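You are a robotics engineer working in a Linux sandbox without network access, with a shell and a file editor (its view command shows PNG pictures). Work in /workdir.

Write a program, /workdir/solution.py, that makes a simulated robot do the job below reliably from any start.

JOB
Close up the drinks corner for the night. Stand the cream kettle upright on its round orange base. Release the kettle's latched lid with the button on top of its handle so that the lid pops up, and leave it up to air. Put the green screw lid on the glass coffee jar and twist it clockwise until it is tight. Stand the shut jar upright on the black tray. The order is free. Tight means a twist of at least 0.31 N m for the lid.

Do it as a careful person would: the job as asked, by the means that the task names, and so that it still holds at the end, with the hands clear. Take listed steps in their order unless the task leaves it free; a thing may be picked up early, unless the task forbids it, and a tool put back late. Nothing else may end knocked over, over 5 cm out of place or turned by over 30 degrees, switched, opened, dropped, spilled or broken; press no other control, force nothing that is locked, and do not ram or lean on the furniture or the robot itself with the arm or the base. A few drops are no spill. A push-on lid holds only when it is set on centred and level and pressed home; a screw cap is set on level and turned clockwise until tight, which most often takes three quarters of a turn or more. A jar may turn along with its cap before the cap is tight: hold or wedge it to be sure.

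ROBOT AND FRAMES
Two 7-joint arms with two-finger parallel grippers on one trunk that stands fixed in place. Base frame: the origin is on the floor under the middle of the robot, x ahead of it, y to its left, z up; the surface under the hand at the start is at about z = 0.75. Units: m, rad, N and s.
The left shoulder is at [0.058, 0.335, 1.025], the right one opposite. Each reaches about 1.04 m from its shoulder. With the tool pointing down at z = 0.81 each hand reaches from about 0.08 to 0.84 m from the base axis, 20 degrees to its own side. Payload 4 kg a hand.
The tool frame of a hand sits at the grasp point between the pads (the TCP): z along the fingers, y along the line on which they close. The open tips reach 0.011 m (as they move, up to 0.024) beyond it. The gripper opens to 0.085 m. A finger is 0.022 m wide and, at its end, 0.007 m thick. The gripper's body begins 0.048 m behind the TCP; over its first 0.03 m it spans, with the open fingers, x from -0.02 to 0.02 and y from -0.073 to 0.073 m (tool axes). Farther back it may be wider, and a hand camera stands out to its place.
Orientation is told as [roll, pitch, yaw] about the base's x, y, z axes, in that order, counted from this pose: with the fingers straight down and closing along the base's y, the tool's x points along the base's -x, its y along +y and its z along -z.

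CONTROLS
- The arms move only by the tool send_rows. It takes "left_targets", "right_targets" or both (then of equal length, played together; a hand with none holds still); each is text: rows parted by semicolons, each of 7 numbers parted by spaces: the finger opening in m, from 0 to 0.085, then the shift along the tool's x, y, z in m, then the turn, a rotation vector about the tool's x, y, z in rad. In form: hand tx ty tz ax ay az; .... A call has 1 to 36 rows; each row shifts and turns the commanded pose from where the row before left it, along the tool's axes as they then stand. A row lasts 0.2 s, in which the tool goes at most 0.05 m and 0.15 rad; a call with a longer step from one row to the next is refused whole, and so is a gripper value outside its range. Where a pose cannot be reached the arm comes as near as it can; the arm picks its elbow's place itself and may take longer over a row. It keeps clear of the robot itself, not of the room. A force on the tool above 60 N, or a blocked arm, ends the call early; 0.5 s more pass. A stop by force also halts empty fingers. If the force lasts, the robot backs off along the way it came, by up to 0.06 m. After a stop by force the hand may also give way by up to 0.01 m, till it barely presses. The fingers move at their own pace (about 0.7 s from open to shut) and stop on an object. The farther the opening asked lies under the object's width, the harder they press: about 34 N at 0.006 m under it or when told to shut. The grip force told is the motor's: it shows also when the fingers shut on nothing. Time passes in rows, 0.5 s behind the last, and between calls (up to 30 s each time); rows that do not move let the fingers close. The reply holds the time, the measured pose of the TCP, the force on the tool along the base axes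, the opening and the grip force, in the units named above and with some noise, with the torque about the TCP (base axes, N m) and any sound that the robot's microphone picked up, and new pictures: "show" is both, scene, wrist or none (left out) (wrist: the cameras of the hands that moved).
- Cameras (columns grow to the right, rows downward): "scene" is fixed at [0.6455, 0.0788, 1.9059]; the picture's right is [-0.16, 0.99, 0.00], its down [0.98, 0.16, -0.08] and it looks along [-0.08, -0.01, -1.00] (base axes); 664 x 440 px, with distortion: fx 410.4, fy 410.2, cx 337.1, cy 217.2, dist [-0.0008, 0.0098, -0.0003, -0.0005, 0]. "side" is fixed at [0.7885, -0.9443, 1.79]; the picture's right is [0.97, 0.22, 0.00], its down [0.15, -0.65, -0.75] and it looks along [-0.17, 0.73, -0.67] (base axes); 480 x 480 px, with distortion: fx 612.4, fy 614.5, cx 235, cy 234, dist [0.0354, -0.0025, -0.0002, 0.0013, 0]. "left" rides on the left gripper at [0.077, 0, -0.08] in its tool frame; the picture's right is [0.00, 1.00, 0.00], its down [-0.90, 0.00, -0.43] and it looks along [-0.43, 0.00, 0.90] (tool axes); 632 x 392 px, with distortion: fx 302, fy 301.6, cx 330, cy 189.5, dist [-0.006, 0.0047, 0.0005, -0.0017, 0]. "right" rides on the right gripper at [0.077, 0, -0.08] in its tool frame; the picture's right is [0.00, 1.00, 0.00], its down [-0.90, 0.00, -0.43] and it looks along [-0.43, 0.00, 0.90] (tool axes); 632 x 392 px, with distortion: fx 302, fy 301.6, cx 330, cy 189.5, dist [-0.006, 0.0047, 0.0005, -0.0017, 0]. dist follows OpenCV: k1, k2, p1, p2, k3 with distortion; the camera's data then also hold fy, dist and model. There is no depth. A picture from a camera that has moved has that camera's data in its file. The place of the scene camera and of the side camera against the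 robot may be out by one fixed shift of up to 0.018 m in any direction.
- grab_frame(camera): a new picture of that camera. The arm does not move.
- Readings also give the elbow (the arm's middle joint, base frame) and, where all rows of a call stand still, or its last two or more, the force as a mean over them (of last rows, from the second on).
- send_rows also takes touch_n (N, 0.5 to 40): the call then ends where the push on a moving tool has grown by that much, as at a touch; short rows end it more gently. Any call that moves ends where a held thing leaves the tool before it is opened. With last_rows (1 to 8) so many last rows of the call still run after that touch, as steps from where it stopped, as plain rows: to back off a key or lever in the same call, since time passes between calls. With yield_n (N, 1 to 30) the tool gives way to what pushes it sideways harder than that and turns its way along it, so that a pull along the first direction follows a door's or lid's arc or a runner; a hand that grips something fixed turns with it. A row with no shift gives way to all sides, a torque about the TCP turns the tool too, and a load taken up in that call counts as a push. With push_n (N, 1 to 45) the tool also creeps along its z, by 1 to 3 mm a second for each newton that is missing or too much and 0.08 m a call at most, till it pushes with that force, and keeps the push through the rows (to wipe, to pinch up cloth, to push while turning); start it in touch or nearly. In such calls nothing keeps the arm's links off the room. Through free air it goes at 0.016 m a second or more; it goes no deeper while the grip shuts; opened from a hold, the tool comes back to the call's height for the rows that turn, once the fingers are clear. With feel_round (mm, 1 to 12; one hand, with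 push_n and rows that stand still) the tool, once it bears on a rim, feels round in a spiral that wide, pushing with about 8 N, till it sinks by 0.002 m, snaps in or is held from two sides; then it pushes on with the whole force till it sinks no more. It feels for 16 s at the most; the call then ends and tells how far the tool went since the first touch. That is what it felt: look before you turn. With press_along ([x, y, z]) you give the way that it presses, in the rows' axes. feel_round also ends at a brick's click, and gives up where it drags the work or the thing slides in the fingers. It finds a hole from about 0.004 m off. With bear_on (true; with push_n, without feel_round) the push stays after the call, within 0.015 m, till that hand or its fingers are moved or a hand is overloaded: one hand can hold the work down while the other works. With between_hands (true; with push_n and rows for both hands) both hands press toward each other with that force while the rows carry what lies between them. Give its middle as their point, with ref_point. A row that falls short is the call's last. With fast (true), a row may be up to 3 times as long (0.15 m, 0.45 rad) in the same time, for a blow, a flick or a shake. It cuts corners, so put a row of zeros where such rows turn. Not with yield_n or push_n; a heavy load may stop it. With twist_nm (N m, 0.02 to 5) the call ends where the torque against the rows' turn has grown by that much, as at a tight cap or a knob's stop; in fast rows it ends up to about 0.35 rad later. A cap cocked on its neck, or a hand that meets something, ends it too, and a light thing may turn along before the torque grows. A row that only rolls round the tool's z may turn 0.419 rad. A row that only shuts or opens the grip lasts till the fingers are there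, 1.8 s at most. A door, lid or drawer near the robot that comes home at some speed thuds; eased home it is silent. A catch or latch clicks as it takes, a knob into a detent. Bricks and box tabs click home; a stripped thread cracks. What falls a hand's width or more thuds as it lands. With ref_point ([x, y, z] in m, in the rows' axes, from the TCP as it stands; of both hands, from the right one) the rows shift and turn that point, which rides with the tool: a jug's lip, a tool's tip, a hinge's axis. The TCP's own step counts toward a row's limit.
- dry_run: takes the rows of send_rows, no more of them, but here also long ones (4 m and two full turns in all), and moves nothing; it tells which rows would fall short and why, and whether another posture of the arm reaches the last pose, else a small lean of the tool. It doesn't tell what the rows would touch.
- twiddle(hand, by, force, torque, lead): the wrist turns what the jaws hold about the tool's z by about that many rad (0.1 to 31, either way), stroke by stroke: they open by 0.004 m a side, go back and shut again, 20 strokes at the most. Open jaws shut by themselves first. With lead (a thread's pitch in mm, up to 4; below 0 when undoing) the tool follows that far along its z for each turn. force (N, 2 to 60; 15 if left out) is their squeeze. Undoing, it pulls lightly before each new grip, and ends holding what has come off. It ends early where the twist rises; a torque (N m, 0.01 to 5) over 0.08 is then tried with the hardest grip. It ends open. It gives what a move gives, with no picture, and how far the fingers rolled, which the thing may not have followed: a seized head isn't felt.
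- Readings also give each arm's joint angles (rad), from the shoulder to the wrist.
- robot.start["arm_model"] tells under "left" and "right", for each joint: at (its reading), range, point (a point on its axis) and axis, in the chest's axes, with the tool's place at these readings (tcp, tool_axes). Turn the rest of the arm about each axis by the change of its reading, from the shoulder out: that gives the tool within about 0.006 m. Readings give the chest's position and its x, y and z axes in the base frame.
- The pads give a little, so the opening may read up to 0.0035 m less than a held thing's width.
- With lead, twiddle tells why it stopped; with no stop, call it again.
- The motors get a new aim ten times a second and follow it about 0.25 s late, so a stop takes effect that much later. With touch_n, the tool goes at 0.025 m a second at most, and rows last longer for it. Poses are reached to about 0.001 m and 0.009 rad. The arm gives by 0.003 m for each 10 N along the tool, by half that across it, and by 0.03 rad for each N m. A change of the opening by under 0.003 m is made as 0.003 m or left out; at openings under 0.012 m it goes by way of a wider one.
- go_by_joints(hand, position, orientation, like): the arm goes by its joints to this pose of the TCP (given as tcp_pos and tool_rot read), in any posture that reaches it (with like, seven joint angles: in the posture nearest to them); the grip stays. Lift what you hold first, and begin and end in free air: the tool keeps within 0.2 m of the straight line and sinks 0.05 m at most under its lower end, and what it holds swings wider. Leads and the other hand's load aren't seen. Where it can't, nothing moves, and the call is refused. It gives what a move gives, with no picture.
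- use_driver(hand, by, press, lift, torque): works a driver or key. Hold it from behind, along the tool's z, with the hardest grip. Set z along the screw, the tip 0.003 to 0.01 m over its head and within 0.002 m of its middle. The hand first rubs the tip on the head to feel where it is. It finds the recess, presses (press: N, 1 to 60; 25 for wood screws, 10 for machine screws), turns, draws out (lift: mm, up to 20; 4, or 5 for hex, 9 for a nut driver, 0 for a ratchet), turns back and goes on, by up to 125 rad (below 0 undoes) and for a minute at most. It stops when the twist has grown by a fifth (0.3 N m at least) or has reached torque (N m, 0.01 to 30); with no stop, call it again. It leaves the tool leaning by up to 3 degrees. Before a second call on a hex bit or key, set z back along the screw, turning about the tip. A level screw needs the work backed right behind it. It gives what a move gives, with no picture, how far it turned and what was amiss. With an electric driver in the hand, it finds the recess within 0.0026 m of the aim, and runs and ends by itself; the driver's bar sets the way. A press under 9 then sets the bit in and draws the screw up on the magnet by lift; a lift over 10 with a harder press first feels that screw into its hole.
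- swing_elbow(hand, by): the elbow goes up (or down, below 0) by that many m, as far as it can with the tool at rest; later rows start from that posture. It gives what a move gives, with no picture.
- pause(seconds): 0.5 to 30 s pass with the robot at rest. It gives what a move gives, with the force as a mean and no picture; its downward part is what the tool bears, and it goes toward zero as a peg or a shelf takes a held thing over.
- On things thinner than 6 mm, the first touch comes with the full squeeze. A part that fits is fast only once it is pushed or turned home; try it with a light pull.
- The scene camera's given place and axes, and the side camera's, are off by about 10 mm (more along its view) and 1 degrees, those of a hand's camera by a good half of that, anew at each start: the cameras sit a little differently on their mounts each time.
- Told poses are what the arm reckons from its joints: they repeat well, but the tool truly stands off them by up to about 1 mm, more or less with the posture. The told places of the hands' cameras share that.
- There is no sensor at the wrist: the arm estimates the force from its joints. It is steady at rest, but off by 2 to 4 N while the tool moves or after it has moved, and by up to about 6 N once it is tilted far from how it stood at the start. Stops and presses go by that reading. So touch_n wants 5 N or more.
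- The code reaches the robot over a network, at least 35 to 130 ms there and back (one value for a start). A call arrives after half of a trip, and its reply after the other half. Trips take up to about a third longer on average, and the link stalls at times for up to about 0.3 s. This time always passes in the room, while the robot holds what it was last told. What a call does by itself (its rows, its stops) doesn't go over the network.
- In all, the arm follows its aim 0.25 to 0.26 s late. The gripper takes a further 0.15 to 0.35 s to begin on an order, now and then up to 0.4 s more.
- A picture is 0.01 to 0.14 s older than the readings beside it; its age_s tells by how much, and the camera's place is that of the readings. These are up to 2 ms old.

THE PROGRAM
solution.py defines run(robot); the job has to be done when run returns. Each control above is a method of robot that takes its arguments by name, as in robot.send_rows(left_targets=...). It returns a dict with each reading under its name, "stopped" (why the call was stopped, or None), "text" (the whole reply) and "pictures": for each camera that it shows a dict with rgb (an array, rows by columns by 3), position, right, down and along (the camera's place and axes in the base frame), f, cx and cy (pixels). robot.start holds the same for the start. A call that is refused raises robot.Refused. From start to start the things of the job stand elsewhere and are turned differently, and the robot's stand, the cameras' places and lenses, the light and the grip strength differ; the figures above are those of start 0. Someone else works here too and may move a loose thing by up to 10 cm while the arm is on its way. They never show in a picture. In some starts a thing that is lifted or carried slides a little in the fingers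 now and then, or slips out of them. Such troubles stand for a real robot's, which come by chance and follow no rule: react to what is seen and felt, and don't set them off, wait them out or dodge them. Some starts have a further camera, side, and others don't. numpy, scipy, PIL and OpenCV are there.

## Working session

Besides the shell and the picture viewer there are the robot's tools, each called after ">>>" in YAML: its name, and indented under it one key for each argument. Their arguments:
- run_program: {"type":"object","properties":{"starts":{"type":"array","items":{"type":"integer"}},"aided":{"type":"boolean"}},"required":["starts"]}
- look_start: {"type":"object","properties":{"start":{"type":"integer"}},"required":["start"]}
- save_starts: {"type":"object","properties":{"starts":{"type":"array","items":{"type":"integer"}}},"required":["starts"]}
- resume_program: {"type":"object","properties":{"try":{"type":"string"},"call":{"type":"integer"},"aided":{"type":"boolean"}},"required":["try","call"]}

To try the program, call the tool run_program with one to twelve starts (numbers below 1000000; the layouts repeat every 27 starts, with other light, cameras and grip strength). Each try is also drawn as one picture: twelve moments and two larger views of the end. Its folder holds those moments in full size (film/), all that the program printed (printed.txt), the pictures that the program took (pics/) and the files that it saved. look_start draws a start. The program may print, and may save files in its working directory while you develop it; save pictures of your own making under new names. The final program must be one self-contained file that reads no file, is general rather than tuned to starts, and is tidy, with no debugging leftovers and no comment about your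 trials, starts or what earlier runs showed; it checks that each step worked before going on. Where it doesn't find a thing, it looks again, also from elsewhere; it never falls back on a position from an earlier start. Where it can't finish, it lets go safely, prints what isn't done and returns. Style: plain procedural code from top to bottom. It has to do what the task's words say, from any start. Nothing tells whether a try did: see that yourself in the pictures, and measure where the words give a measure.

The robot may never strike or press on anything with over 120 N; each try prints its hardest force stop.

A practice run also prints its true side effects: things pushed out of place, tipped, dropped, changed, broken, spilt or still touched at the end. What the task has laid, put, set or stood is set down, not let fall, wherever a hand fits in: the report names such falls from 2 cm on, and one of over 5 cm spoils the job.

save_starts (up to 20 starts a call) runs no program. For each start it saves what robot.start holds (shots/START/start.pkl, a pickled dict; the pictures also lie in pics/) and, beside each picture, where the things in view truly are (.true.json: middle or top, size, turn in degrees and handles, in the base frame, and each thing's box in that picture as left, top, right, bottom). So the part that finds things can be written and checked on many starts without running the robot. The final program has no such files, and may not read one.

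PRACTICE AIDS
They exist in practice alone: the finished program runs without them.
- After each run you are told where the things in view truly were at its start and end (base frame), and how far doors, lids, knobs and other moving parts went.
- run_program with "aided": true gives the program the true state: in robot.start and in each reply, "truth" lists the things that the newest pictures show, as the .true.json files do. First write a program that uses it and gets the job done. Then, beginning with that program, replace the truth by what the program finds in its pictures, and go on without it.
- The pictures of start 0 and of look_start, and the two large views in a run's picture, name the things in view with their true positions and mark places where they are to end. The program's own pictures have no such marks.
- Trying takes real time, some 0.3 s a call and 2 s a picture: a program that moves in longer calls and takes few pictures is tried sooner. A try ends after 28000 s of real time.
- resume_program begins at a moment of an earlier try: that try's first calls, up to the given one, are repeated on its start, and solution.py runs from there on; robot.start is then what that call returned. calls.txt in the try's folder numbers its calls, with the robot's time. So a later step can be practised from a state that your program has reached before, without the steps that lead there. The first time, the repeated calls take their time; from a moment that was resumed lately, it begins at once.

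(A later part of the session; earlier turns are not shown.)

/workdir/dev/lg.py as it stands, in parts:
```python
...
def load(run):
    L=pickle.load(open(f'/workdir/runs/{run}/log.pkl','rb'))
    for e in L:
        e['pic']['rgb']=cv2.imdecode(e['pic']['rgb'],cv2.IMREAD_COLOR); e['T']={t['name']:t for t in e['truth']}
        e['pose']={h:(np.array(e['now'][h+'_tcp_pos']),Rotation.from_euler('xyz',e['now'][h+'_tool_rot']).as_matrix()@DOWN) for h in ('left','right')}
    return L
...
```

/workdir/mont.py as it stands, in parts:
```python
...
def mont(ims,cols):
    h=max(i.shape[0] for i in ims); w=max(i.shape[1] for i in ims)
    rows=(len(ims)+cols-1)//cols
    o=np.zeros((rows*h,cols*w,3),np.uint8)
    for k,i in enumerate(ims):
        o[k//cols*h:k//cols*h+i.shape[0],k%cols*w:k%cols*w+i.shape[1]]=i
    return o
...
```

```bash
cd /workdir && cat dev/src/e_jar.py
```

```text
# ---------------------------------------------------------------- the jar

STROKE = np.radians(95)
LID_GRIP = 0.002                    # the TCP over the top of the held lid


def jar_grip(jar, heading):
    return shifted((jar[:3] + 0.055 * UP, aim(heading, 73)), back=0.006)


def jar_load(grip_pose, jar):
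    p, R = grip_pose
    return SimpleNamespace(weight=2.5, radius=JAR_RADIUS + 0.005, middle=R.T @ (jar[:3] + 0.055 * UP - p))


def jar_approach(jar, heading):
    grip_pose = jar_grip(jar, heading)
    before = grip_pose[0] - 0.075 * along(heading), grip_pose[1]
    return [shifted(before, rise=0.09), shifted(before, rise=0.045), before, grip_pose]


def strokes(jar, heading):
    """Poses of the left hand on the lid, narrow side to the right hand, through one clockwise stroke."""
    return [(jar[:3] + (SHUT_HEIGHT + LID_GRIP) * UP, aim(heading + a)) for a in np.linspace(STROKE, -STROKE, 7) / 2]


def off_tray(place):
    """How far a place lies outside the tray's rim; below zero inside it."""
    tray = job.places["tray"]
    return (np.abs((place - tray)[:3] @ spin(tray[3] * UP))[:2] - TRAY_HALF).max()


def tray_ways(jar, heading, tray):
    """Choices (penalty, poses) for carrying the held jar over the rim to the tray's floor and letting go."""
    lifted = jar[:3] + (TRAY_RIM + 0.016) * UP
    choices = []
    for off in (0, 0.06, -0.06):
        spot = tray[:3] + off * along(tray[3])
        for final in (heading, *np.radians([60, 85, 110])):
            down = jar_grip(spot + TRAY_FLOOR * UP, final)
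            for detour in (0.0, 0.1):
                poses = through(jar_grip(lifted, heading), jar_grip(lifted - detour * along(heading), heading),
                                jar_grip(np.r_[spot[:2], lifted[2]], final))
                penalty = 0.3 * abs(final - heading) + 8 * abs(off) + 3 * detour
                choices.append((penalty, poses + [down, shifted(down, 0.06)]))
    return choices


def lid_approach(lid, **conditions):
    top = lid[:3] + (LID_HEIGHT + LID_GRIP) * UP
    choices = [(0.2 * abs(heading - 1.5), [(top + rise * UP, aim(heading)) for rise in (0.15, 0.11, 0.07, 0.0)])
               for heading in np.radians(np.arange(-60, 151, 30))]
    return easiest("left", choices, opening=0.075, **conditions)


def jar_plan(jar, screwing):
    """The side from which the right hand takes the jar, and routes there that leave the left hand room
    to turn the lid and, if possible, to fetch it afterwards, and that lead on to the tray. None if there are none."""
    rated = []
    for heading in np.radians(np.arange(-20, 131, 15)):
        left = routes("left", strokes(jar, heading), 0.065, past=["jar"], other=REST["right"])
        for strain, way in left[:9:4] if screwing else [(0, [REST["left"]])]:
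            if right := routes("right", jar_approach(jar, heading), past=["jar"], other=way[::3]):
                strain += right[0][0] + 0.2 * abs(heading - bearing("right", jar))
                strain += screwing and not lid_approach(job.places["lid"], other=right[0][1][-1])
                rated.append((strain, heading, way[::3], right))
    rated.sort(key=lambda choice: choice[0])
    for _, heading, left, right in rated:
        for _, onward in sorted(tray_ways(jar, heading, job.places["tray"]), key=lambda choice: choice[0]):
            whole = routes("right", jar_approach(jar, heading) + onward, past=["jar"], other=REST["left"])
            found = [route for route in whole if clearance("right", route[1][3], OPEN, past=["jar"], other=left) > 0]
            if found:
                return heading, found
    return (rated[0][1], rated[0][3]) if rated and screwing else None


def free_spots(jar):
    """Places from the jar toward the tray with room round them, each with the lift that clears the lid on the way;
    the lowest and nearest first."""
    lid, kettle, tray = (job.places[name] for name in ("lid", "kettle", "tray"))
    toward, found = np.arctan2(tray[1] - jar[1], tray[0] - jar[0]), []
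    for far in (0.04, 0.08, 0.12, 0.16, 0.2, 0.25):
        for off in (0.0, 0.3, -0.3, 0.6, -0.6, 0.9, -0.9, 1.2, -1.2, 1.6, -1.6):
            spot = jar + np.r_[far * along(toward + off), 0]
            gaps = [np.inf if job.capped else apart(place, lid) for place in np.linspace(jar, spot, 20)]
            has_room = gaps[-1] > 0.1 and apart(spot, kettle) > 0.15 and off_tray(spot) > 0.05
            if has_room and far * abs(off) < 0.2 and spot[0] > min(jar[0], lid[0]):
                found.append((spot, 0.004 if min(gaps) >= min(0.066, gaps[0]) else LID_HEIGHT + 0.008))
    return sorted(found, key=lambda choice: choice[1])


def shift_jar(jar, screwing):
    """Take the jar by its neck and move it, low over the table, to where the hands can work on it."""
    load = SimpleNamespace(weight=2.5, radius=JAR_RADIUS - 0.004, middle=np.array([0, 0, JAR_HEIGHT / 2]))
    conditions = dict(opening=0.065, load=load, past=["jar"])
    for spot, lift in free_spots(jar):
        stops = [(jar, 0.08), (jar, 0.04), (jar, 0.0), *((place, lift) for place in np.linspace(jar, spot, 6)),
                 (spot, -0.003), (spot, 0.08)]
        choices = [(0.0, [(place[:3] + (JAR_HEIGHT + rise) * UP, aim(heading)) for place, rise in stops])
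                   for heading in np.radians(np.arange(-120, 151, 15))]
        if (poses := easiest("left", choices, **conditions)) and jar_plan(spot, screwing):
            break
    else:
        raise Setback("there is no room to move the jar to")
    grip("left", 0.065)
    approach("left", poses, **conditions)
    confirm("jar")
    reach("left", poses[2], step=0.01, touch_n=15)
    if grip("left", 0.0) < 0.035:
        raise Setback("the fingers missed the jar's neck")
    reach("left", poses[3], step=0.008)
    reach("left", poses[-3], step=0.008)
    slide("left", poses[-2], step=0.003, touch_n=7)
    job.places["jar"] = spot
    grip("left", 0.065)
    withdraw("left", 0.08)


def take_jar(screwing):
    """Close the right hand round the jar, watched by the left camera; return the hand's heading."""
    needs_lid = screwing and not job.capped
    locate("tray")
    locate("kettle")
    lid = locate("lid") if needs_lid else None
    jar = locate("jar")
    plan = jar_plan(jar, screwing)
    if plan is None or (needs_lid and apart(jar, lid) < 0.1 and not lid_approach(lid)):
        shift_jar(jar, screwing)
        jar = locate("jar")
        plan = jar_plan(jar, screwing)
    if plan is None:
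        raise Setback("the jar stands where the hands can't work on it")
    heading, found = plan
    poses = jar_approach(jar, heading)
    if needs_lid and not lid_approach(lid, other=nearest_first("right", found)[0][3]):
        pick_lid()
    rest("left")
    grip("right", OPEN)
    way = travel("right", poses[0], found)
    go_on("right", way[1:3], poses[1:3])
    if apart(locate("jar", heading), jar) > 0.015:
        raise Setback("the jar is no longer where it was")
    reach("right", jar_grip(job.places["jar"], heading), step=0.01, touch_n=15)
    grip("right", 0.0)
    hold("right", "jar")
    check_grip("right")
    return heading


def pick_lid():
    poses = lid_approach(glance("lid"))
    if poses is None:
        raise Setback("the lid lies out of reach")
    grip("left", 0.075)
    approach("left", poses, opening=0.075)
    reach("left", poses[2])
    confirm("lid")
    reach("left", poses[3], step=0.01, touch_n=15)
    grip("left", 0.0)
    hold("left", "lid")
    check_grip("left")
    sunk("left")
    reach("left", poses[0])
    check_grip("left")


def set_lid_on(start):
    """Lower the lid over the jar's neck; where it lands on the rim, feel round till it drops on."""
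    def is_on():
        return pose_of("left")[0][2] - sunk("left") < start[0][2] + 0.009

    for offset in [np.zeros(3)] + [0.005 * along(a) for a in np.arange(5) * 0.8 * np.pi]:
        check_grip("left")
        sunk("left")
        slid = job.holds["left"].slid
        on = start[0] + offset - slid * (np.abs(slid) > 0.002), start[1]
        reach("left", shifted(on, rise=0.033))
        slide("left", shifted(on, rise=-0.012), step=0.004, touch_n=7)
        if not is_on():
            send("left", np.zeros((3, 6)), push_n=8, feel_round=5)
            job.aimed["left"] = pose_of("left")
        if is_on():
            job.holds["left"], job.capped = None, True
            return
        reach("left", shifted(job.aimed["left"], rise=0.011))
    raise Setback("the lid did not go over the neck")


def twist_on_lid():
    """The clockwise torque on the lid: the mean of what the turning hand and the holding hand feel."""
    return (job.now["left_moment"][2] - job.now["right_moment"][2]) / 2


def screw_tight(heading):
    """Turn stroke by stroke, the last of the way in short steps that never turn back; return the twist reached."""
    axis = np.r_[job.aimed["left"][0][:2], job.places["jar"][2] + SHUT_HEIGHT + LID_GRIP]
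    end = aim(heading - STROKE / 2)
    for _ in range(12):
        idle, twists = twist_on_lid(), []
        slide("left", (job.aimed["left"][0], end), turn=0.06, push_n=6, twist_nm=0.25)
        while True:
            twists.append(twist_on_lid() - idle)
            left_over = turn_of(job.aimed["left"][1] @ end.T)[2]
            if twists[-1] >= TIGHT or (len(twists) >= 7 and min(twists[-7:]) > 0.35):
                return max(twists)
            if left_over < (0.04 if twists[-1] < 0.2 else -0.35):
                break
            reach("left", (job.aimed["left"][0], spin(-0.045 * UP) @ job.aimed["left"][1]), turn=0.023)
        check_grip("right")
        grip("left", 0.064)
        reach("left", (axis, aim(heading + STROKE / 2)), turn=0.14)
        if not WIDTHS["lid"][0] < grip("left", 0.0) < WIDTHS["lid"][1]:
            raise Setback("the fingers did not close on the lid")
    raise Setback("the lid turns without getting tight")


def close_jar():
    heading = take_jar(screwing=True)
    if job.capped:
        grip("left", 0.07)
    elif not job.holds["left"]:
        pick_lid()
    poses = strokes(job.places["jar"], heading)
    approach("left", [shifted(poses[0], rise=rise) for rise in (0.06, 0.03)] + poses, opening=0.065, past=["jar"])
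    if job.capped:
        reach("left", poses[0], step=0.01, touch_n=15)
        grip("left", 0.0)
    else:
        set_lid_on(poses[0])
    twist = screw_tight(heading)
    grip("left", 0.075)
    withdraw("left", 0.09)
    print(f"The lid is screwed on with {twist:.2f} N m.")


def jar_to_tray():
    if not job.holds["right"]:
        take_jar(screwing=False)
    jar, grip_pose = job.places["jar"], job.aimed["right"]
    tray = glance("tray")
    rest("left")
    conditions = dict(opening=2 * JAR_RADIUS, load=jar_load(grip_pose, jar), past=["jar"])
    poses = easiest("right", tray_ways(jar, heading_of(grip_pose[1]), tray), **conditions)
    if poses is None:
        raise Setback("the right arm finds no way to the tray")
    sunk("right")
    reach("right", poses[0], step=0.01)
    carry("right", poses[:-2], poses[-2:], **conditions)
    touched = slide("right", shifted(trimmed("right", poses[-2]), rise=-0.015), step=0.004, touch_n=7)
    check_grip("right")
    if not touched or borne("right")[2] - sunk("right") > TABLE + TRAY_FLOOR + 0.008:
        raise Setback("the jar did not come down on the tray's floor")
    job.places["jar"], job.holds["right"] = np.r_[borne("right")[:2], TABLE + TRAY_FLOOR, 0], None
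    grip("right", OPEN)
    withdraw("right", 0.06)
    rest("right")
    jar = locate("jar")
    locate("tray")
    if off_tray(jar) > -JAR_RADIUS:
        raise Setback("the jar stands beside the tray")
```

```bash
cd /workdir && cat dev/src/c_move.py dev/src/g_run.py
```

```text
# ---------------------------------------------------------------- moving

def pose_of(hand):
    turn = Rotation.from_euler("xyz", job.now[hand + "_tool_rot"]).as_matrix()
    return np.array(job.now[hand + "_tcp_pos"]), turn @ DOWN


def joints(hand):
    return np.array(job.now[hand + "_joint angles"])


def send(hand, rows, **guards):
    text = "; ".join(" ".join(f"{v:.5f}" for v in (job.opening[hand], *row)) for row in rows)
    job.now = job.robot.send_rows(**{hand + "_targets": text}, **guards)
    return bool(job.now["stopped"])


def slide(hand, goal, step=0.02, turn=0.1, **guards):
    """Move the tool straight to a pose; tell whether something stopped it."""
    poses = [job.aimed[hand]] + between(job.aimed[hand], goal, step, turn)
    rows = [(*(a[1].T @ (b[0] - a[0])), *turn_of(a[1].T @ b[1])) for a, b in zip(poses, poses[1:])]
    stopped = any(send(hand, rows[i:i + 36], **guards) for i in range(0, len(rows), 36))
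    job.aimed[hand] = pose_of(hand) if stopped or "push_n" in guards else goal
    return stopped


def reach(hand, goal, **how):
    """Slide to a pose where nothing should be in the way."""
    if slide(hand, goal, **how):
        raise Setback(f"the {hand} hand met something on its way")


def grip(hand, opening):
    """Set the fingers, wait till they rest and return their width."""
    job.opening[hand], width = opening, np.inf
    for rows in (6, 1, 1, 1):
        send(hand, np.zeros((rows, 6)))
        before, width = width, job.now[hand + "_grip_width"]
        if abs(width - before) < 0.0007 or abs(width - opening) < 0.001:
            break
    return width


def by_joints(hand, q, pose=None, split=True):
    """Go to a posture; where that is refused, in short stages, or in a straight line if it is near."""
    if pose is None:
        pose = tuple(v[0] for v in chain(job.arms[hand], q)[:2])
    if job.holds[hand]:
        job.holds[hand].trail.append((joints(hand), job.aimed[hand]))
    angles = Rotation.from_matrix(pose[1] @ DOWN).as_euler("xyz")
    try:
        job.now = job.robot.go_by_joints(hand=hand, position=pose[0].tolist(), orientation=angles.tolist(),
                                         like=q.tolist())
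    except job.robot.Refused:
        far = np.abs(q - joints(hand)).max()
        if far < 0.7:
            return reach(hand, pose)
        if not split:
            raise
        for stage in np.linspace(joints(hand), q, int(far / 0.35) + 2)[1:-1]:
            by_joints(hand, stage, split=False)
        return by_joints(hand, q, pose, split=False)
    arrived = not job.now["stopped"] and np.linalg.norm(pose_of(hand)[0] - pose[0]) < 0.008
    job.aimed[hand] = pose if arrived else pose_of(hand)
    if not arrived:
        raise Setback(f"the {hand} arm did not get where it was sent")


def nearest_first(hand, found):
    """The routes found, sorted by their strain and the way to their beginning."""
    costs = [strain + np.linalg.norm(JOINT_COST * (way[0] - joints(hand))) for strain, way in found]
    return [found[i][1] for i in np.argsort(costs, kind="stable")]


def free_path(hand, goal):
    """Postures that lead to a goal through free air: straight, or else by way of one posture to the side."""
    arm, here, opening = job.arms[hand], joints(hand), job.opening[hand]
    least = min(0.01, clearance(hand, np.array([here, goal]), opening, at_work=False).min() - 0.003)
    scatter = job.random.normal(size=(400, 7)) * np.linspace(0, 0.8, 400)[:, None]
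    for vias in np.split(((here + goal) / 2 + scatter).clip(arm.range[:, 0] + 0.15, arm.range[:, 1] - 0.15), 20):
        fine = np.concatenate([np.linspace(here, vias, 20), np.linspace(vias, goal, 20)])
        free = clearance(hand, fine.reshape(-1, 7), opening, at_work=False).reshape(40, -1).min(0) > least
        for via in vias[free & (vias[:, 3] > 0.4) & (vias[:, 1] > 0.1)]:
            stops = [here, goal] if np.allclose(via, (here + goal) / 2) else [here, via, goal]
            return [q for a, b in zip(stops, stops[1:])
                    for q in np.linspace(a, b, int(np.abs(JOINT_COST * (b - a)).max() / 0.25) + 2)[1:]]
    return None


def travel(hand, pose, found):
    """Go through free air to the pose at which the routes found begin; return the route that was taken up."""
    for way in nearest_first(hand, found)[:6]:
        if path := free_path(hand, way[0]):
            with suppress(job.robot.Refused):
                for q in path[:-1]:
                    by_joints(hand, q)
                by_joints(hand, way[0], pose)
                return way
    raise Setback(f"the {hand} arm finds no free way")


def approach(hand, poses, **conditions):
    """Go to the first pose, in a posture from which the arm can go on through the rest; return that route."""
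    return travel(hand, poses[0], routes(hand, poses, **conditions))


def go_on(hand, way, poses):
    for q, pose in zip(way, poses):
        by_joints(hand, q, pose)


def rest(hand):
    travel(hand, None, [(0.0, [REST[hand]])] * 3)


def carry(hand, poses, then, **conditions):
    """Take a held thing from the first pose, where it is, through the others, ready for those that come then."""
    poses = poses[:1] * 3 + poses
    found = routes(hand, poses + then, **conditions)
    ways = [way for _, way in found if np.abs(way[0] - joints(hand)).max() < 0.3]
    if not ways:
        raise Setback(f"the {hand} arm can't go on from its posture")
    for q, pose in zip(ways[0], poses):
        if pose is not poses[0] or np.abs(q - joints(hand)).max() > 0.2:
            by_joints(hand, q, trimmed(hand, pose))


def is_slack(hand):
    """Whether the fingers neither press on anything nor bear the kettle."""
    return job.now[hand + "_grasp_force"] < 5 and job.now[hand + "_wrist_force"][2] > -KETTLE_WEIGHT / 2


def lower(hand, most, lag=0.004):
    """Lower the hand in short steps till it lags behind its aim or is eased of its load's leverage."""
    free = np.array(job.now[hand + "_moment"])
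    for _ in range(int(most / 0.003)):
        slide(hand, shifted(job.aimed[hand], rise=-0.003))
        eased = np.linalg.norm((job.now[hand + "_moment"] - free)[:2]) > 0.45
        if is_slack(hand) or pose_of(hand)[0][2] - job.aimed[hand][0][2] > (0.0015 if eased else lag):
            return


def withdraw(hand, back=0.07):
    """Draw the empty hand back along its fingers and up into free air."""
    clear = shifted(job.aimed[hand], back)
    slide(hand, clear, step=0.015)
    slide(hand, shifted(clear, rise=max(0.0, TABLE + 0.2 - clear[0][2])))


# ---------------------------------------------------------------- the job

def set_up(robot):
    job.robot, job.now, job.random = robot, robot.start, np.random.default_rng(0)
    job.arms = {hand: model_arm(robot.start, hand) for hand in OTHER}
    job.aimed = {hand: pose_of(hand) for hand in OTHER}
    job.opening, job.holds = dict.fromkeys(OTHER, OPEN), dict.fromkeys(OTHER)
    job.places, job.mount, job.surveys = {}, np.zeros(6), 0
    job.capped, job.popped, job.base_home, job.table_level = False, False, None, None


def retrace(hand):
    """Take the held thing back the way it came, to just over where it stood."""
    held = job.holds[hand]
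    if held.trail:
        slide(hand, shifted(job.aimed[hand], rise=max(0.0, held.trail[-1][1][0][2] - job.aimed[hand][0][2])), step=0.01)
        for q, pose in held.trail[::-1]:
            by_joints(hand, q, trimmed(hand, pose, strict=False))
    over = trimmed(hand, shifted(held.pose, rise=0.015), strict=False)
    if over[0][2] < job.aimed[hand][0][2]:
        reach(hand, over, step=0.01)


def let_go(hand):
    """Set down what the hand holds, if possible where it was taken, and draw the hand back."""
    with suppress(Setback, job.robot.Refused):
        if job.holds[hand]:
            retrace(hand)
    if held := job.holds[hand]:
        lower(hand, job.aimed[hand][0][2] - held.pose[0][2] + 0.015)
        if held.name == "kettle":
            return unhook()
    job.holds[hand] = None
    grip(hand, min(OPEN, job.now[hand + "_grip_width"] + (0.02 if hand == "right" else 0.012)))
    if job.aimed[hand][0][2] < TABLE + 0.19:
        withdraw(hand)


def clear_hands():
    """Set down what the hands hold and bring them into free air."""
    if job.holds["left"] and job.holds["left"].name == "lid":
        slide("left", shifted(job.aimed["left"], rise=max(0.0, TABLE + 0.2 - job.aimed["left"][0][2])))
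    else:
        let_go("left")
    let_go("right")
    with suppress(Setback):
        rest("right")
    if job.holds["left"]:
        let_go("left")


def attempt(step):
    """Do a step, afresh after each setback; tell whether it got done."""
    for _ in range(4):
        try:
            step()
            return True
        except (Setback, job.robot.Refused) as trouble:
            print(f"Setback: {trouble}.")
            clear_hands()
    return False


def run(robot):
    set_up(robot)
    attempt(lambda: rest("right"))
    if not attempt(take_stock):
        print("Not done: the whole job.")
        return
    attempt(calibrate)
    shut = on_tray = on_base = False
    for _ in range(3):              # a thing that was hemmed in may come free once the other has been put away
        shut = shut or attempt(close_jar)
        on_tray = on_tray or (shut and attempt(jar_to_tray))
        on_base = on_base or attempt(kettle_to_base)
    aired = attempt(pop_lid) or attempt(pop_lid)
    if on_base and apart(job.places["kettle"], job.places["base"]) > 0.04:
        on_base = attempt(kettle_to_base)
    attempt(lambda: rest("left"))
    for done, what in ((shut, "screwing the lid tight on the jar"), (on_tray, "standing the shut jar on the tray"),
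                       (on_base, "standing the kettle on its base"), (aired, "popping the kettle's lid")):
        print(f"{'Done' if done else 'Not done'}: {what}.")
```

```bash
cd /workdir && cat dev/src/d2_look.py dev/src/a_head.py; ls runs | tail -5; ls runs/054* 
```

```text
# ---------------------------------------------------------------- looking

# Height of the spot to look at, distance, and angle of the line of sight from the fingers.
VIEWS = {"lid": (LID_HEIGHT, 0.26, 0.28), "jar": (JAR_HEIGHT, 0.26, 0.19), "tray": (0.0, 0.5, 0.28),
         "base": (BASE_HEIGHT, 0.3, 0.28), "kettle": (KETTLE_HEIGHT, 0.27, 0.28)}
# Spots and headings from which the views together cover the table within reach.
SURVEY = [(0.40, 0.15, 0.0), (0.50, -0.08, -1.3), (0.52, 0.22, -1.3),
          (0.55, 0.08, -0.3), (0.68, 0.18, 0.0), (0.88, 0.28, 0.0)]
# Heading, tilt (degrees), distance and angle of the looks at the lid that show how the camera is mounted.
ALL_ROUND = [(-70, 16, 0.27, 0.28), (-30, 8, 0.18, 0.4), (0, 10, 0.38, 0.1), (20, 40, 0.3, 0.28),
             (70, 8, 0.18, 0.4), (90, 11, 0.3, 0.19), (110, 16, 0.27, 0.28)]
CLEAR = 0.38                        # the agreement at which a thing counts as seen


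def picture(hand="left"):
    job.view = view_of(job.robot.grab_frame(camera=hand)["pictures"][hand], job.mount * (hand == "left"))
    return job.view


def rings(middle, radii):
    """Points on level circles round a middle, and the logarithms of their colours in the latest picture."""
    points = middle + np.array([[radius * along(a) for a in np.arange(0, 6.25, 0.1)] for radius in radii])
    return points, sample(job.view.colours, pixels(job.view, points))


def shape_of(name):
    return "shut jar" if name == "jar" and job.capped else name


def view_pose(spot, heading, tilt, distance, angle=0.28):
    """The pose from which the hand's camera sees a spot clear of the fingers."""
    R = aim(heading, tilt)
    return spot - R @ (CAMERA + distance * np.array([-np.sin(angle), 0, np.cos(angle)])), R


def go_to_look(pose):
    try:
        travel("left", pose, [route for route in routes("left", [pose], job.opening["left"]) if route[0] < 1.0])
    except Setback:
        return False
    return True


def look_at(spot, heading, distance, angle=0.28):
    """Bring the left camera as nearly straight over a spot as the arm manages; tell whether it got there."""
    return any(go_to_look(view_pose(spot, heading + off, np.degrees(angle) + lean, distance, angle))
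               for lean in (0, 12, 24, 36) for off in (0.0, 0.5, -0.5))


def survey():
    """Views of the whole table, each time from somewhat other places."""
    job.surveys += 1
    shifts = job.random.normal(size=(len(SURVEY), 3)) * [0.04, 0.04, 0.3] * (job.surveys > 1)
    return [picture() for x, y, heading in SURVEY + shifts if look_at(np.array([x, y, TABLE]), heading, 0.5)]


def guesses(name):
    """Where to look for a thing, and from how far round: where it was, and then wherever a new survey suggests."""
    yield job.places[name], 0.0
    yield job.places[name], 0.9
    for place in candidates(shape_of(name), survey()):
        yield place, 0.0


def locate(name, heading=None, depth=0.0):
    """Find a thing and measure its place from straight above."""
    shape, (height, distance, angle) = shape_of(name), VIEWS[name]
    for guess, off in guesses(name):
        for _ in range(3):
            toward = bearing("left", guess) / 2 if heading is None else heading
            if not look_at(guess[:3] + height * UP, toward + off, distance, angle):
                break
            views = [picture()]
            place, score = search(shape, views, guess, 0.12, depth)
            if score < CLEAR and (near := search(shape, views, guess, 0.024, depth))[1] >= CLEAR:
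                place, score = near
            if score >= CLEAR:
                job.places[name] = place
            if apart(place, guess) < 0.025 and score >= CLEAR:
                return place
            if apart(place, guess) < 0.025 or score < CLEAR / 2:
                break
            guess = np.r_[place[:2], guess[2], place[3]]
    raise Setback(f"the {name} is nowhere to be seen")


def glance(name):
    """Take one more look at a thing that the other arm may be hiding; if so, it keeps the place last measured."""
    known, (height, distance, angle) = job.places[name], VIEWS[name]
    if look_at(known[:3] + height * UP, bearing("left", known) / 2, distance, angle):
        place, score = search(name, [picture()], known, 0.12)
        if score >= CLEAR:
            job.places[name] = place
    return job.places[name]


def confirm(name):
    """Make sure, from where the hand is, that a thing still stands where it was measured."""
    known, shape = job.places[name], "jar aslant" if shape_of(name) == "jar" else shape_of(name)
    place, score = fit(shape, [picture()], known, [0.025, 0.025, 0, 0.25 * (name == "kettle")])
    if score < CLEAR / 2 or apart(place, known) > 0.01 or abs(place[3] - known[3]) > 0.13:
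        raise Setback(f"the {name} is no longer where it was")


def calibrate():
    """Learn how the left camera sits on its mount: along its view from the lid's size, the rest from all round."""
    job.mount = np.zeros(6)
    job.mount[2] = locate("lid", depth=0.04)[2] - TABLE
    job.places["lid"][2] = TABLE
    locate("jar")
    lid, views, lids = locate("lid"), [], []
    for heading, tilt, distance, angle in ALL_ROUND:
        if go_to_look(view_pose(lid[:3] + LID_HEIGHT * UP, np.radians(heading), tilt, distance, angle)):
            view = picture()
            place, score = search("lid", [view], lid, 0.024)
            if score >= CLEAR:
                views.append(view)
                lids.append(place)
    error, misfit = mount_error(views, lids) if len(views) >= 4 else (None, np.inf)
    if misfit > 3:
        raise Setback("the looks at the lid do not agree")
    job.mount = job.mount + error


def take_stock():
    """Find all five things; one that is not found here is looked for again when its turn comes."""
    views = survey()
    if not views:
        raise Setback("the camera can't be brought over the table")
    for name in VIEWS:
        job.places[name], _ = search(name, views, candidates(name, views)[0], 0.016)


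# ---------------------------------------------------------------- things in the hand

def hold(hand, name):
    """Note how a thing sits in the fingers that have just closed on it."""
    job.holds[hand] = SimpleNamespace(name=name, place=job.places[name], pose=pose_of(hand),
                                      trail=[], look=None, slid=np.zeros(3))


def borne(hand):
    """The place of the held thing, had it not slid in the fingers."""
    held, (p, R) = job.holds[hand], pose_of(hand)
    turn = turn_of(R @ held.pose[1].T)[2]
    return np.r_[p + spin(turn * UP) @ (held.place[:3] - held.pose[0]), held.place[3] + turn]


def check_grip(hand, strict=True):
    """Make sure that the hand still has its thing and, if strict, that this sits in the fingers as it should."""
    name, width = job.holds[hand].name, job.now[hand + "_grip_width"]
    if is_slack(hand) or width < 0.008:
        job.places[name] = np.r_[borne(hand)[:2], TABLE, borne(hand)[3]]
        if name != "kettle":        # a finger stays in the kettle's handle, even with the grip lost
            job.holds[hand] = None
        raise Setback(f"the {name} is not between the fingers")
    if strict and not WIDTHS[name][0] < width < WIDTHS[name][1]:
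        raise Setback(f"the {name} sits askew in the fingers")


def sunk(hand):
    """How far the held thing has sunk in the fingers since the first picture of it in this grip."""
    held, R, expected, views = job.holds[hand], pose_of(hand)[1], borne(hand), [picture(hand)]
    if held.name == "kettle":
        shifts = grid(np.zeros(4), [0.016, 0, 0.02, 0], 0.0005).reshape(-1, 4)
        places = expected + np.c_[shifts[:, :3] @ spin(-expected[3] * UP) + held.slid[2] * UP, shifts[:, 3]]
        scores = agreement(SHAPES["button"], views, places, 0.0005)
        place, score = places[scores.argmax()], scores.max()
    else:
        place, score = fit(shape_of(held.name), views, expected, [0.015, 0.015, 0.027, 0], 0.003)
    seen = R.T @ (place - expected)[:3]
    if score >= CLEAR:
        held.look = seen if held.look is None else held.look
        held.slid = R @ (seen - held.look)
    return -held.slid[2]


def trimmed(hand, pose, strict=True):
    """The pose that makes up for how the held thing has sunk in the fingers or, by spreading them, tipped."""
    check_grip(hand, strict)
    p, R = shifted(pose, rise=sunk(hand))
    if job.holds[hand].name == "kettle":
        if strict and p[2] - pose[0][2] > 0.014:
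            raise Setback("the kettle has slid down to the bend of its handle")
        tipped = (job.now[hand + "_grip_width"] - HANDLE_WIDTH + 0.001) / HANDLE_LEVER
        R = R @ spin(-np.sign(R[2, 1]) * tipped * UP)
    return p, R


"""Close up the drinks corner: screw the coffee jar shut and stand it on the tray,
then stand the kettle on its base and pop its lid.

A thing's place is [x, y, z of its foot, azimuth]; a pose of a hand is (position, axes).
"""
from contextlib import suppress
from types import SimpleNamespace

import cv2
import numpy as np
from scipy.ndimage import maximum_filter
from scipy.optimize import least_squares
from scipy.spatial.transform import Rotation

TABLE = 0.75
CLUTTER = 0.08                      # height of the small things that stand about

LID_HEIGHT = 0.026
JAR_RADIUS, JAR_HEIGHT, SHUT_HEIGHT = 0.032, 0.108, 0.112
TRAY_HALF, TRAY_FLOOR, TRAY_RIM = np.array([0.161, 0.112]), 0.005, 0.021
BASE_RADIUS, BASE_HEIGHT, PLUG_HEIGHT = 0.069, 0.016, 0.013
KETTLE_RADIUS, KETTLE_HEIGHT, KETTLE_WEIGHT = 0.062, 0.147, 14.0
BAR, BAR_THICK = 0.0955, 0.0143     # the handle's upright bar: from the kettle's axis, thickness
BUTTON, BUTTON_HEIGHT = 0.075, 0.150
WIDTHS = {"lid": (0.047, 0.058), "jar": (0.055, 0.072), "kettle": (0.028, 0.043)}     # of the fingers on it

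TIGHT = 0.65                        # N m put on the lid, well over the 0.31 asked
SHOULDER_LIMIT = 34.3               # N m that the shoulder still lifts, as shoulder_torque reckons
OPEN, PAD_WIDTH = 0.085, 0.022
CAMERA = np.array([0.077, 0.0, -0.08])
FINGERS_ROW = 225                   # below this row the fingers show in a hand camera's picture
UP = np.array([0.0, 0.0, 1.0])
DOWN = np.diag([-1.0, 1.0, -1.0])
REST = {"left": np.array([0.3, 0.3, 0, 1.2, 0, 1.4, 0]), "right": np.array([-0.4, 0.3, 0, 1.4, 0, 1.3, 0])}
JOINT_COST = np.array([0.3, 0.3, 0.25, 0.3, 0.15, 0.2, 0.1])
SIDE_ROOM = {"left": 0.135, "right": 0.37}      # how far outside its shoulder an arm may swing: the wall is on the left
OTHER = {"left": "right", "right": "left"}

job = SimpleNamespace()             # what is known so far; set_up fills it


class Setback(Exception):
    """A step did not work and has to be begun afresh."""


# ---------------------------------------------------------------- geometry

def unit(v):
    return v / np.linalg.norm(v, axis=-1, keepdims=True)


def along(azimuth):
    return np.array([np.cos(azimuth), np.sin(azimuth), 0.0])


def wrap(angle):
    return (angle + np.pi) % (2 * np.pi) - np.pi


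def spin(vector):
    return Rotation.from_rotvec(vector).as_matrix()


def turn_of(R):
    return Rotation.from_matrix(R).as_rotvec()


def apart(a, b):
    """Level distance between two places."""
    return float(np.hypot(a[0] - b[0], a[1] - b[1]))


def bearing(hand, place):
    """The azimuth of a place as seen from the shoulder."""
    shoulder = job.arms[hand].shoulder
    return np.arctan2(place[1] - shoulder[1], place[0] - shoulder[0])


def heading_of(R):
    """The azimuth toward which leaning fingers point."""
    return np.arctan2(R[1, 2], R[0, 2])


def aim(heading, tilt=0.0):
    """Tool axes: the fingers lean by tilt degrees from straight down toward heading, camera on top."""
    return spin(heading * UP) @ spin([0.0, -np.radians(tilt), 0.0]) @ DOWN @ spin(np.pi * UP)


def shifted(pose, back=0.0, rise=0.0):
    """The pose drawn back along the fingers and raised."""
    return pose[0] - back * pose[1][:, 2] + rise * UP, pose[1]


def between(a, b, step, turn):
    """Poses in even steps from a (left out) to b."""
    twist = turn_of(a[1].T @ b[1])
    n = int(np.ceil(max(np.linalg.norm(b[0] - a[0]) / step, np.linalg.norm(twist) / turn, 1)))
    return [(a[0] + (b[0] - a[0]) * i / n, a[1] @ spin(twist * i / n)) for i in range(1, n + 1)]


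def through(*poses):
    """The poses with enough others between them to be followed joint by joint."""
    return [poses[0]] + [pose for a, b in zip(poses, poses[1:]) for pose in between(a, b, 0.05, 0.22)]


054_start3012
054_start3016
054_start3018
054_start3019
054_start3022
runs/054_start2997:
calls.txt
film
film.png
pics
printed.txt
solution.py

runs/054_start3000:
calls.txt
film
film.png
pics
printed.txt
solution.py

runs/054_start3002:
calls.txt
film
film.png
pics
printed.txt
solution.py

runs/054_start3004:
calls.txt
film
film.png
pics
printed.txt
solution.py

runs/054_start3007:
calls.txt
film
film.png
pics
printed.txt
solution.py

runs/054_start3009:
calls.txt
film
film.png
pics
printed.txt
solution.py

runs/054_start3011:
calls.txt
film
film.png
pics
printed.txt
solution.py

runs/054_start3012:
calls.txt
film
film.png
pics
printed.txt
solution.py

runs/054_start3016:
calls.txt
film
film.png
pics
printed.txt
solution.py

runs/054_start3018:
calls.txt
film
film.png
pics
printed.txt
solution.py

runs/054_start3019:
calls.txt
film
film.png
pics
printed.txt
solution.py

runs/054_start3022:
calls.txt
film
film.png
pics
printed.txt
solution.py
```

```bash
cd /workdir && sed -n 105,175p runs/054_start3000/calls.txt | cut -c1-330; cat runs/054_start3000/printed.txt; ls runs/054_start3000/pics | tail -50; cat mont.py
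```

```text
105 234.1 s send_rows
106 236.5 s send_rows
107 238.2 s send_rows
108 239.0 s send_rows
109 241.9 s go_by_joints
110 244.7 s go_by_joints
111 249.7 s go_by_joints
112 249.8 s grab_frame
113 252.7 s go_by_joints
114 253.0 s grab_frame
115 254.5 s send_rows
116 254.6 s grab_frame
117 255.7 s go_by_joints
118 255.7 s grab_frame
119 257.1 s go_by_joints
120 257.1 s grab_frame
121 258.4 s go_by_joints
122 258.5 s grab_frame
123 259.6 s go_by_joints
124 259.7 s grab_frame
125 261.2 s go_by_joints
126 263.2 s send_rows
127 263.9 s send_rows
128 264.0 s grab_frame
129 265.2 s go_by_joints
130 265.2 s grab_frame
131 267.2 s go_by_joints
132 267.3 s grab_frame
133 269.3 s go_by_joints
134 269.4 s grab_frame
135 270.8 s go_by_joints
136 270.9 s grab_frame
137 271.9 s go_by_joints
138 272.0 s grab_frame
139 273.3 s send_rows
140 274.1 s send_rows
141 274.8 s send_rows
142 275.6 s send_rows
143 276.5 s send_rows
144 277.3 s send_rows
145 278.1 s send_rows
146 278.9 s send_rows
147 279.6 s send_rows
148 282.8 s send_rows
149 284.4 s send_rows
150 286.2 s send_rows
151 293.6 s go_by_joints
152 296.1 s go_by_joints
153 296.2 s grab_frame
154 298.2 s go_by_joints
155 298.3 s grab_frame
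156 300.4 s go_by_joints
157 300.4 s grab_frame
158 302.7 s go_by_joints
159 304.9 s go_by_joints
160 307.3 s go_by_joints
161 307.4 s grab_frame
162 310.1 s go_by_joints
163 312.6 s go_by_joints
164 315.0 s go_by_joints
165 317.0 s send_rows
166 324.9 s go_by_joints
167 326.1 s go_by_joints
168 327.1 s go_by_joints
169 331.6 s go_by_joints
170 336.1 s go_by_joints
171 336.2 s grab_frame
172 339.8 s send_rows
173 342.0 s send_rows
174 342.8 s send_rows
175 349.9 s go_by_joints
The lid is screwed on with 0.83 N m.
Setback: the right arm did not get where it was sent.
Done: screwing the lid tight on the jar.
Done: standing the shut jar on the tray.
Done: standing the kettle on its base.
Done: popping the kettle's lid.
241_left.json
241_left.png
244_left.json
244_left.png
259_left.json
259_left.png
262_left.json
262_left.png
268_left.json
268_left.png
276_left.json
276_left.png
278_left.json
278_left.png
280_left.json
280_left.png
282_left.json
282_left.png
284_left.json
284_left.png
286_left.json
286_left.png
289_left.json
289_left.png
291_left.json
291_left.png
293_left.json
293_left.png
295_left.json
295_left.png
297_left.json
297_left.png
299_left.json
299_left.png
301_left.json
301_left.png
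303_left.json
303_left.png
305_left.json
305_left.png
318_left.json
318_left.png
325_left.json
325_left.png
327_left.json
327_left.png
330_left.json
330_left.png
337_left.json
337_left.png
import pickle,cv2,numpy as np,sys
def mont(ims,cols):
    h=max(i.shape[0] for i in ims); w=max(i.shape[1] for i in ims)
    rows=(len(ims)+cols-1)//cols
    o=np.zeros((rows*h,cols*w,3),np.uint8)
    for k,i in enumerate(ims):
        o[k//cols*h:k//cols*h+i.shape[0],k%cols*w:k%cols*w+i.shape[1]]=i
    return o
if __name__=='__main__':
  for g in range(3):
    ims=[]
    for s in range(g*9,g*9+9):
        st=pickle.load(open(f'shots/{s}/start.pkl','rb'))
        im=st['pictures']['scene']['rgb'][:,:,::-1].copy()
        cv2.putText(im,str(s),(5,25),0,0.9,(0,255,255),2)
        ims.append(im)
    cv2.imwrite(f'tmp/m{g}.png',mont(ims,3))
```

```bash
cd /workdir && ls runs/054_start3000/pics | grep right.png; python3 - <<'E'
import cv2,glob,json,sys
sys.path.insert(0,'.')
from mont import mont
fs=sorted(glob.glob('runs/054_start3000/pics/*_right.png'))
ims=[]
for f in fs:
    n=int(f.split('/')[-1][:3])
    if 140<=n<=170:
        im=cv2.imread(f); j=json.load(open(f[:-3]+'json'))
        print(n,j.get('position'))
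        cv2.putText(im,str(n),(5,25),0,0.9,(0,255,255),2)
        ims.append(im)
print(len(ims))
cv2.imwrite('tmp/r3000.png',mont(ims[-9:],3))
E
```

```text
000_right.png
141_right.png
143_right.png
145_right.png
147_right.png
149_right.png
151_right.png
155_right.png
157_right.png
160_right.png
162_right.png
164_right.png
166_right.png
212_right.png
214_right.png
216_right.png
218_right.png
220_right.png
222_right.png
224_right.png
226_right.png
141 [0.3831, -0.005, 0.9038]
143 [0.3827, -0.0048, 0.9405]
145 [0.3828, -0.0036, 0.9401]
147 [0.4029, -0.0458, 0.9404]
149 [0.4227, -0.0873, 0.9396]
151 [0.4431, -0.1288, 0.94]
155 [0.4629, -0.1717, 0.9406]
157 [0.4432, -0.1281, 0.9403]
160 [0.4226, -0.0869, 0.9404]
162 [0.4031, -0.0458, 0.9719]
164 [0.3825, -0.004, 0.9712]
166 [0.3826, -0.004, 0.9717]
12
```

View /workdir/tmp/r3000.png

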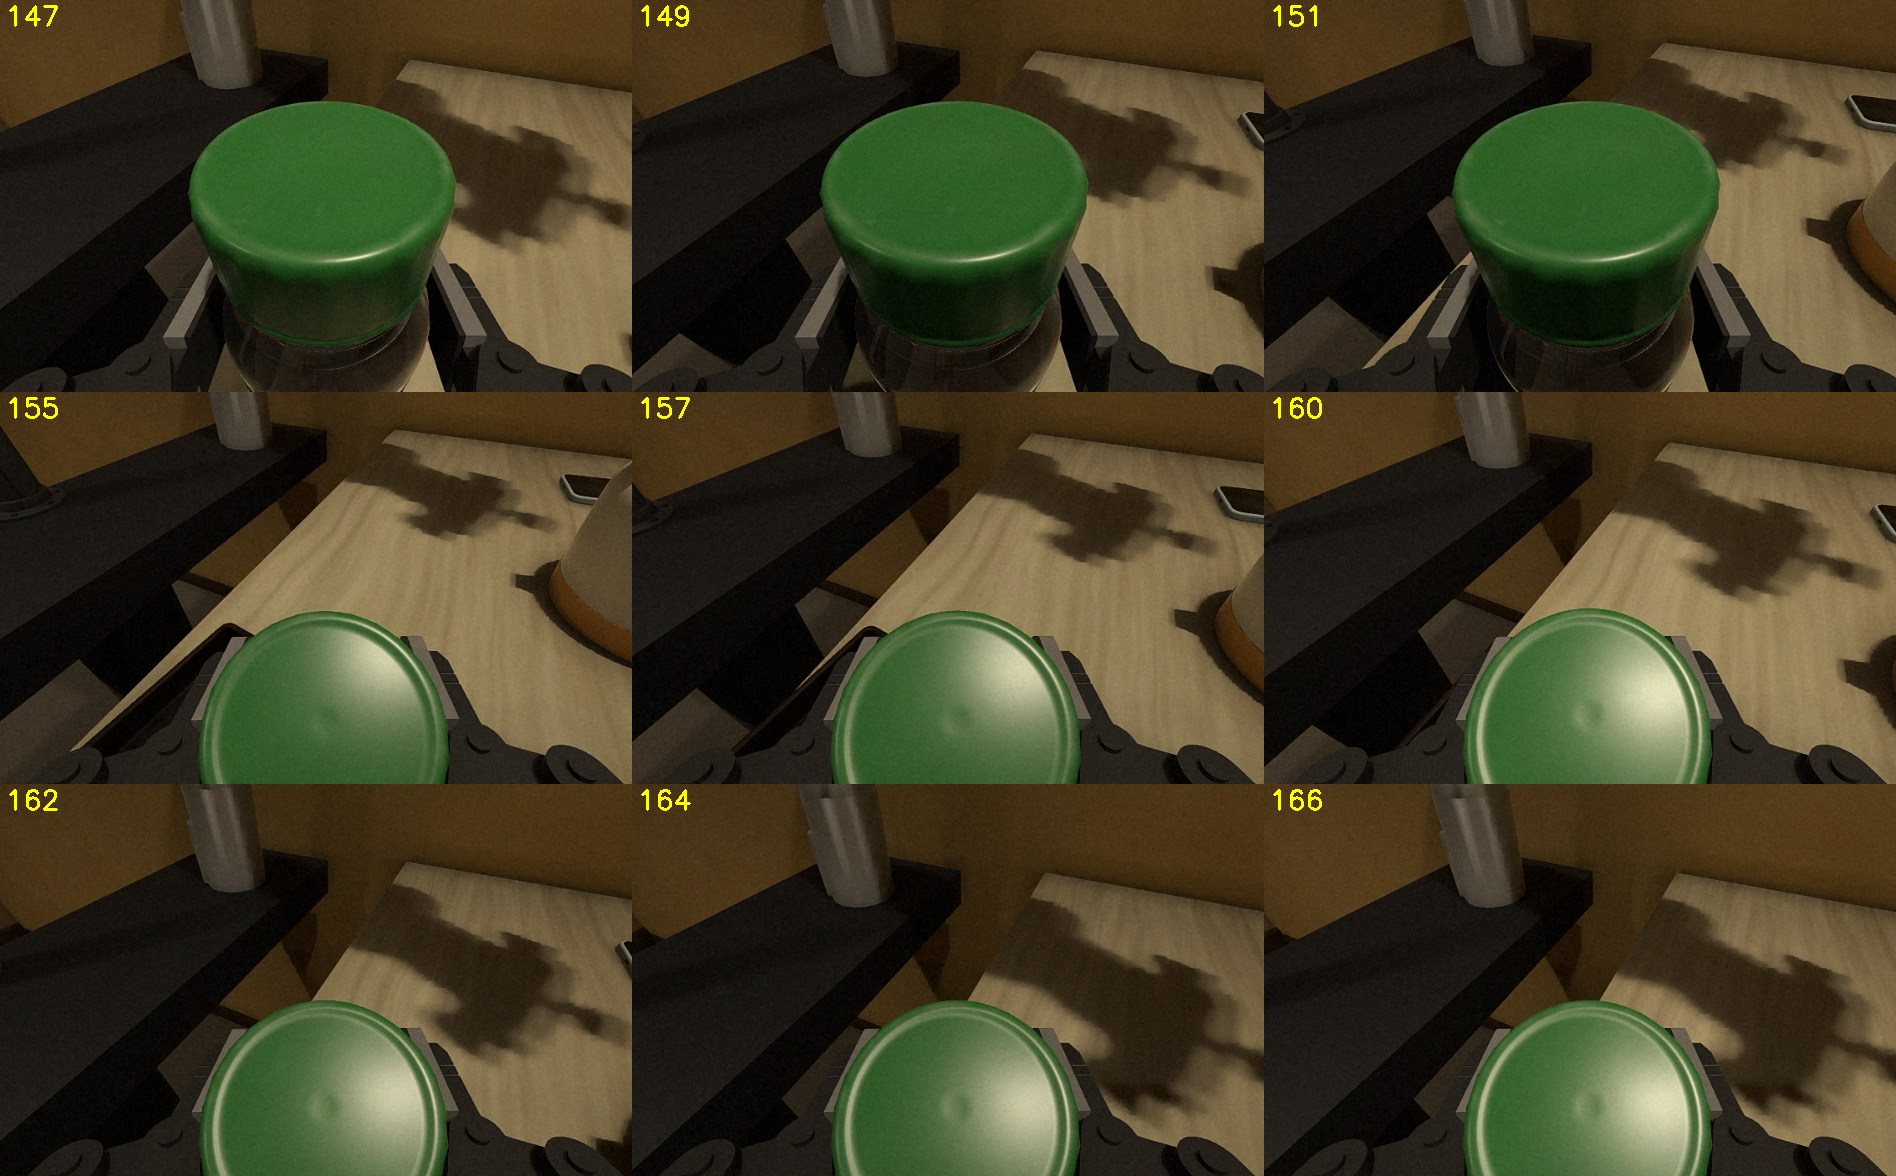

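```bash
cd /workdir && for d in runs/04[4-9]_* runs/05*; do n=$(grep -h "Setback" $d/printed.txt | tr '\n' '|' | cut -c1-260); [ -n "$n" ] && echo "$d: $n"; done
```

```text
runs/044_start1080: Setback: the right arm did not get where it was sent.|
runs/044_start1084: z-3 turn_kettle z-5 slid kettle [4,-8,-19] slid kettle [1,-10,-18] slid kettle [0,-6,-20] slid kettle [1,-10,-17] (5.5/0.55) low35 Setback: the left hand met something on its way.|(-0.8/0.09) low-31 (-1.1/0.22) MOVED kettle [94,-31] 2 t469 z-9 Setback: the cor
runs/044_start1086: z-9 sv6 MOVED base [242,649] 10 t320 turn_kettle z-7 Setback: the left hand met something on its way.|
runs/044_start1097: Setback: the right arm did not get where it was sent.|slid jar [-5,9,-35] low41 MOVED jar [2,-92] 2 t327 z-6 turn_kettle z-7 Setback: the left hand met something on its way.|
runs/044_start1098: z-0 turn_kettle z-2 slid kettle [4,3,-21] slid kettle [0,0,-19] slid kettle [0,-5,-17] slid kettle [0,-9,-16] (3.5/0.48) low26 (5.1/0.35) low31 (5.9/0.42) low26 (3.2/0.54) low26 (5.1/0.40) low31 (5.4/0.56) low34 (5.2/0.48) low31 (5.5/0.74) low31 (5.4/0.40) low
runs/044_start1101: z-9 Setback: the left hand met something on its way.|
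runs/044_start1102: sv6 sv6 Setback: the lid is nowhere to be seen.|sv6 Setback: the lid is nowhere to be seen.|sv6 Setback: the lid is nowhere to be seen.|sv6 Setback: the lid is nowhere to be seen.|sv6 Setback: the lid is nowhere to be seen.|MOVED tray [43,46] 2 t388 sv6 Setbac
runs/045_start1104: z-5 turn_kettle z-5 pull_base z-5 Setback: the kettle sits askew in the fingers.|slid kettle [5,0,-11] retrace (5.2/0.34) low-7 (7.9/0.15) MOVED kettle [-90,-21] 2 t438 z-5 Setback: the kettle stands where it can't be taken.|z-5 Setback: the kettle stands wher
runs/050_start1098: Setback: the right arm did not get where it was sent.|
runs/052_start2029: Setback: the kettle has slid down to the bend of its handle.|
runs/052_start2041: Setback: the right arm did not get where it was sent.|Setback: the left arm did not get where it was sent.|Setback: the left arm did not get where it was sent.|
runs/052_start2050: Setback: the jar stands where the hands can't work on it.|Setback: the jar stands where the hands can't work on it.|Setback: the jar stands where the hands can't work on it.|Setback: the jar stands where the hands can't work on it.|Setback: the jar stands wher
runs/052_start2051: Setback: the right hand met something on its way.|
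runs/054_start3000: Setback: the right arm did not get where it was sent.|
```

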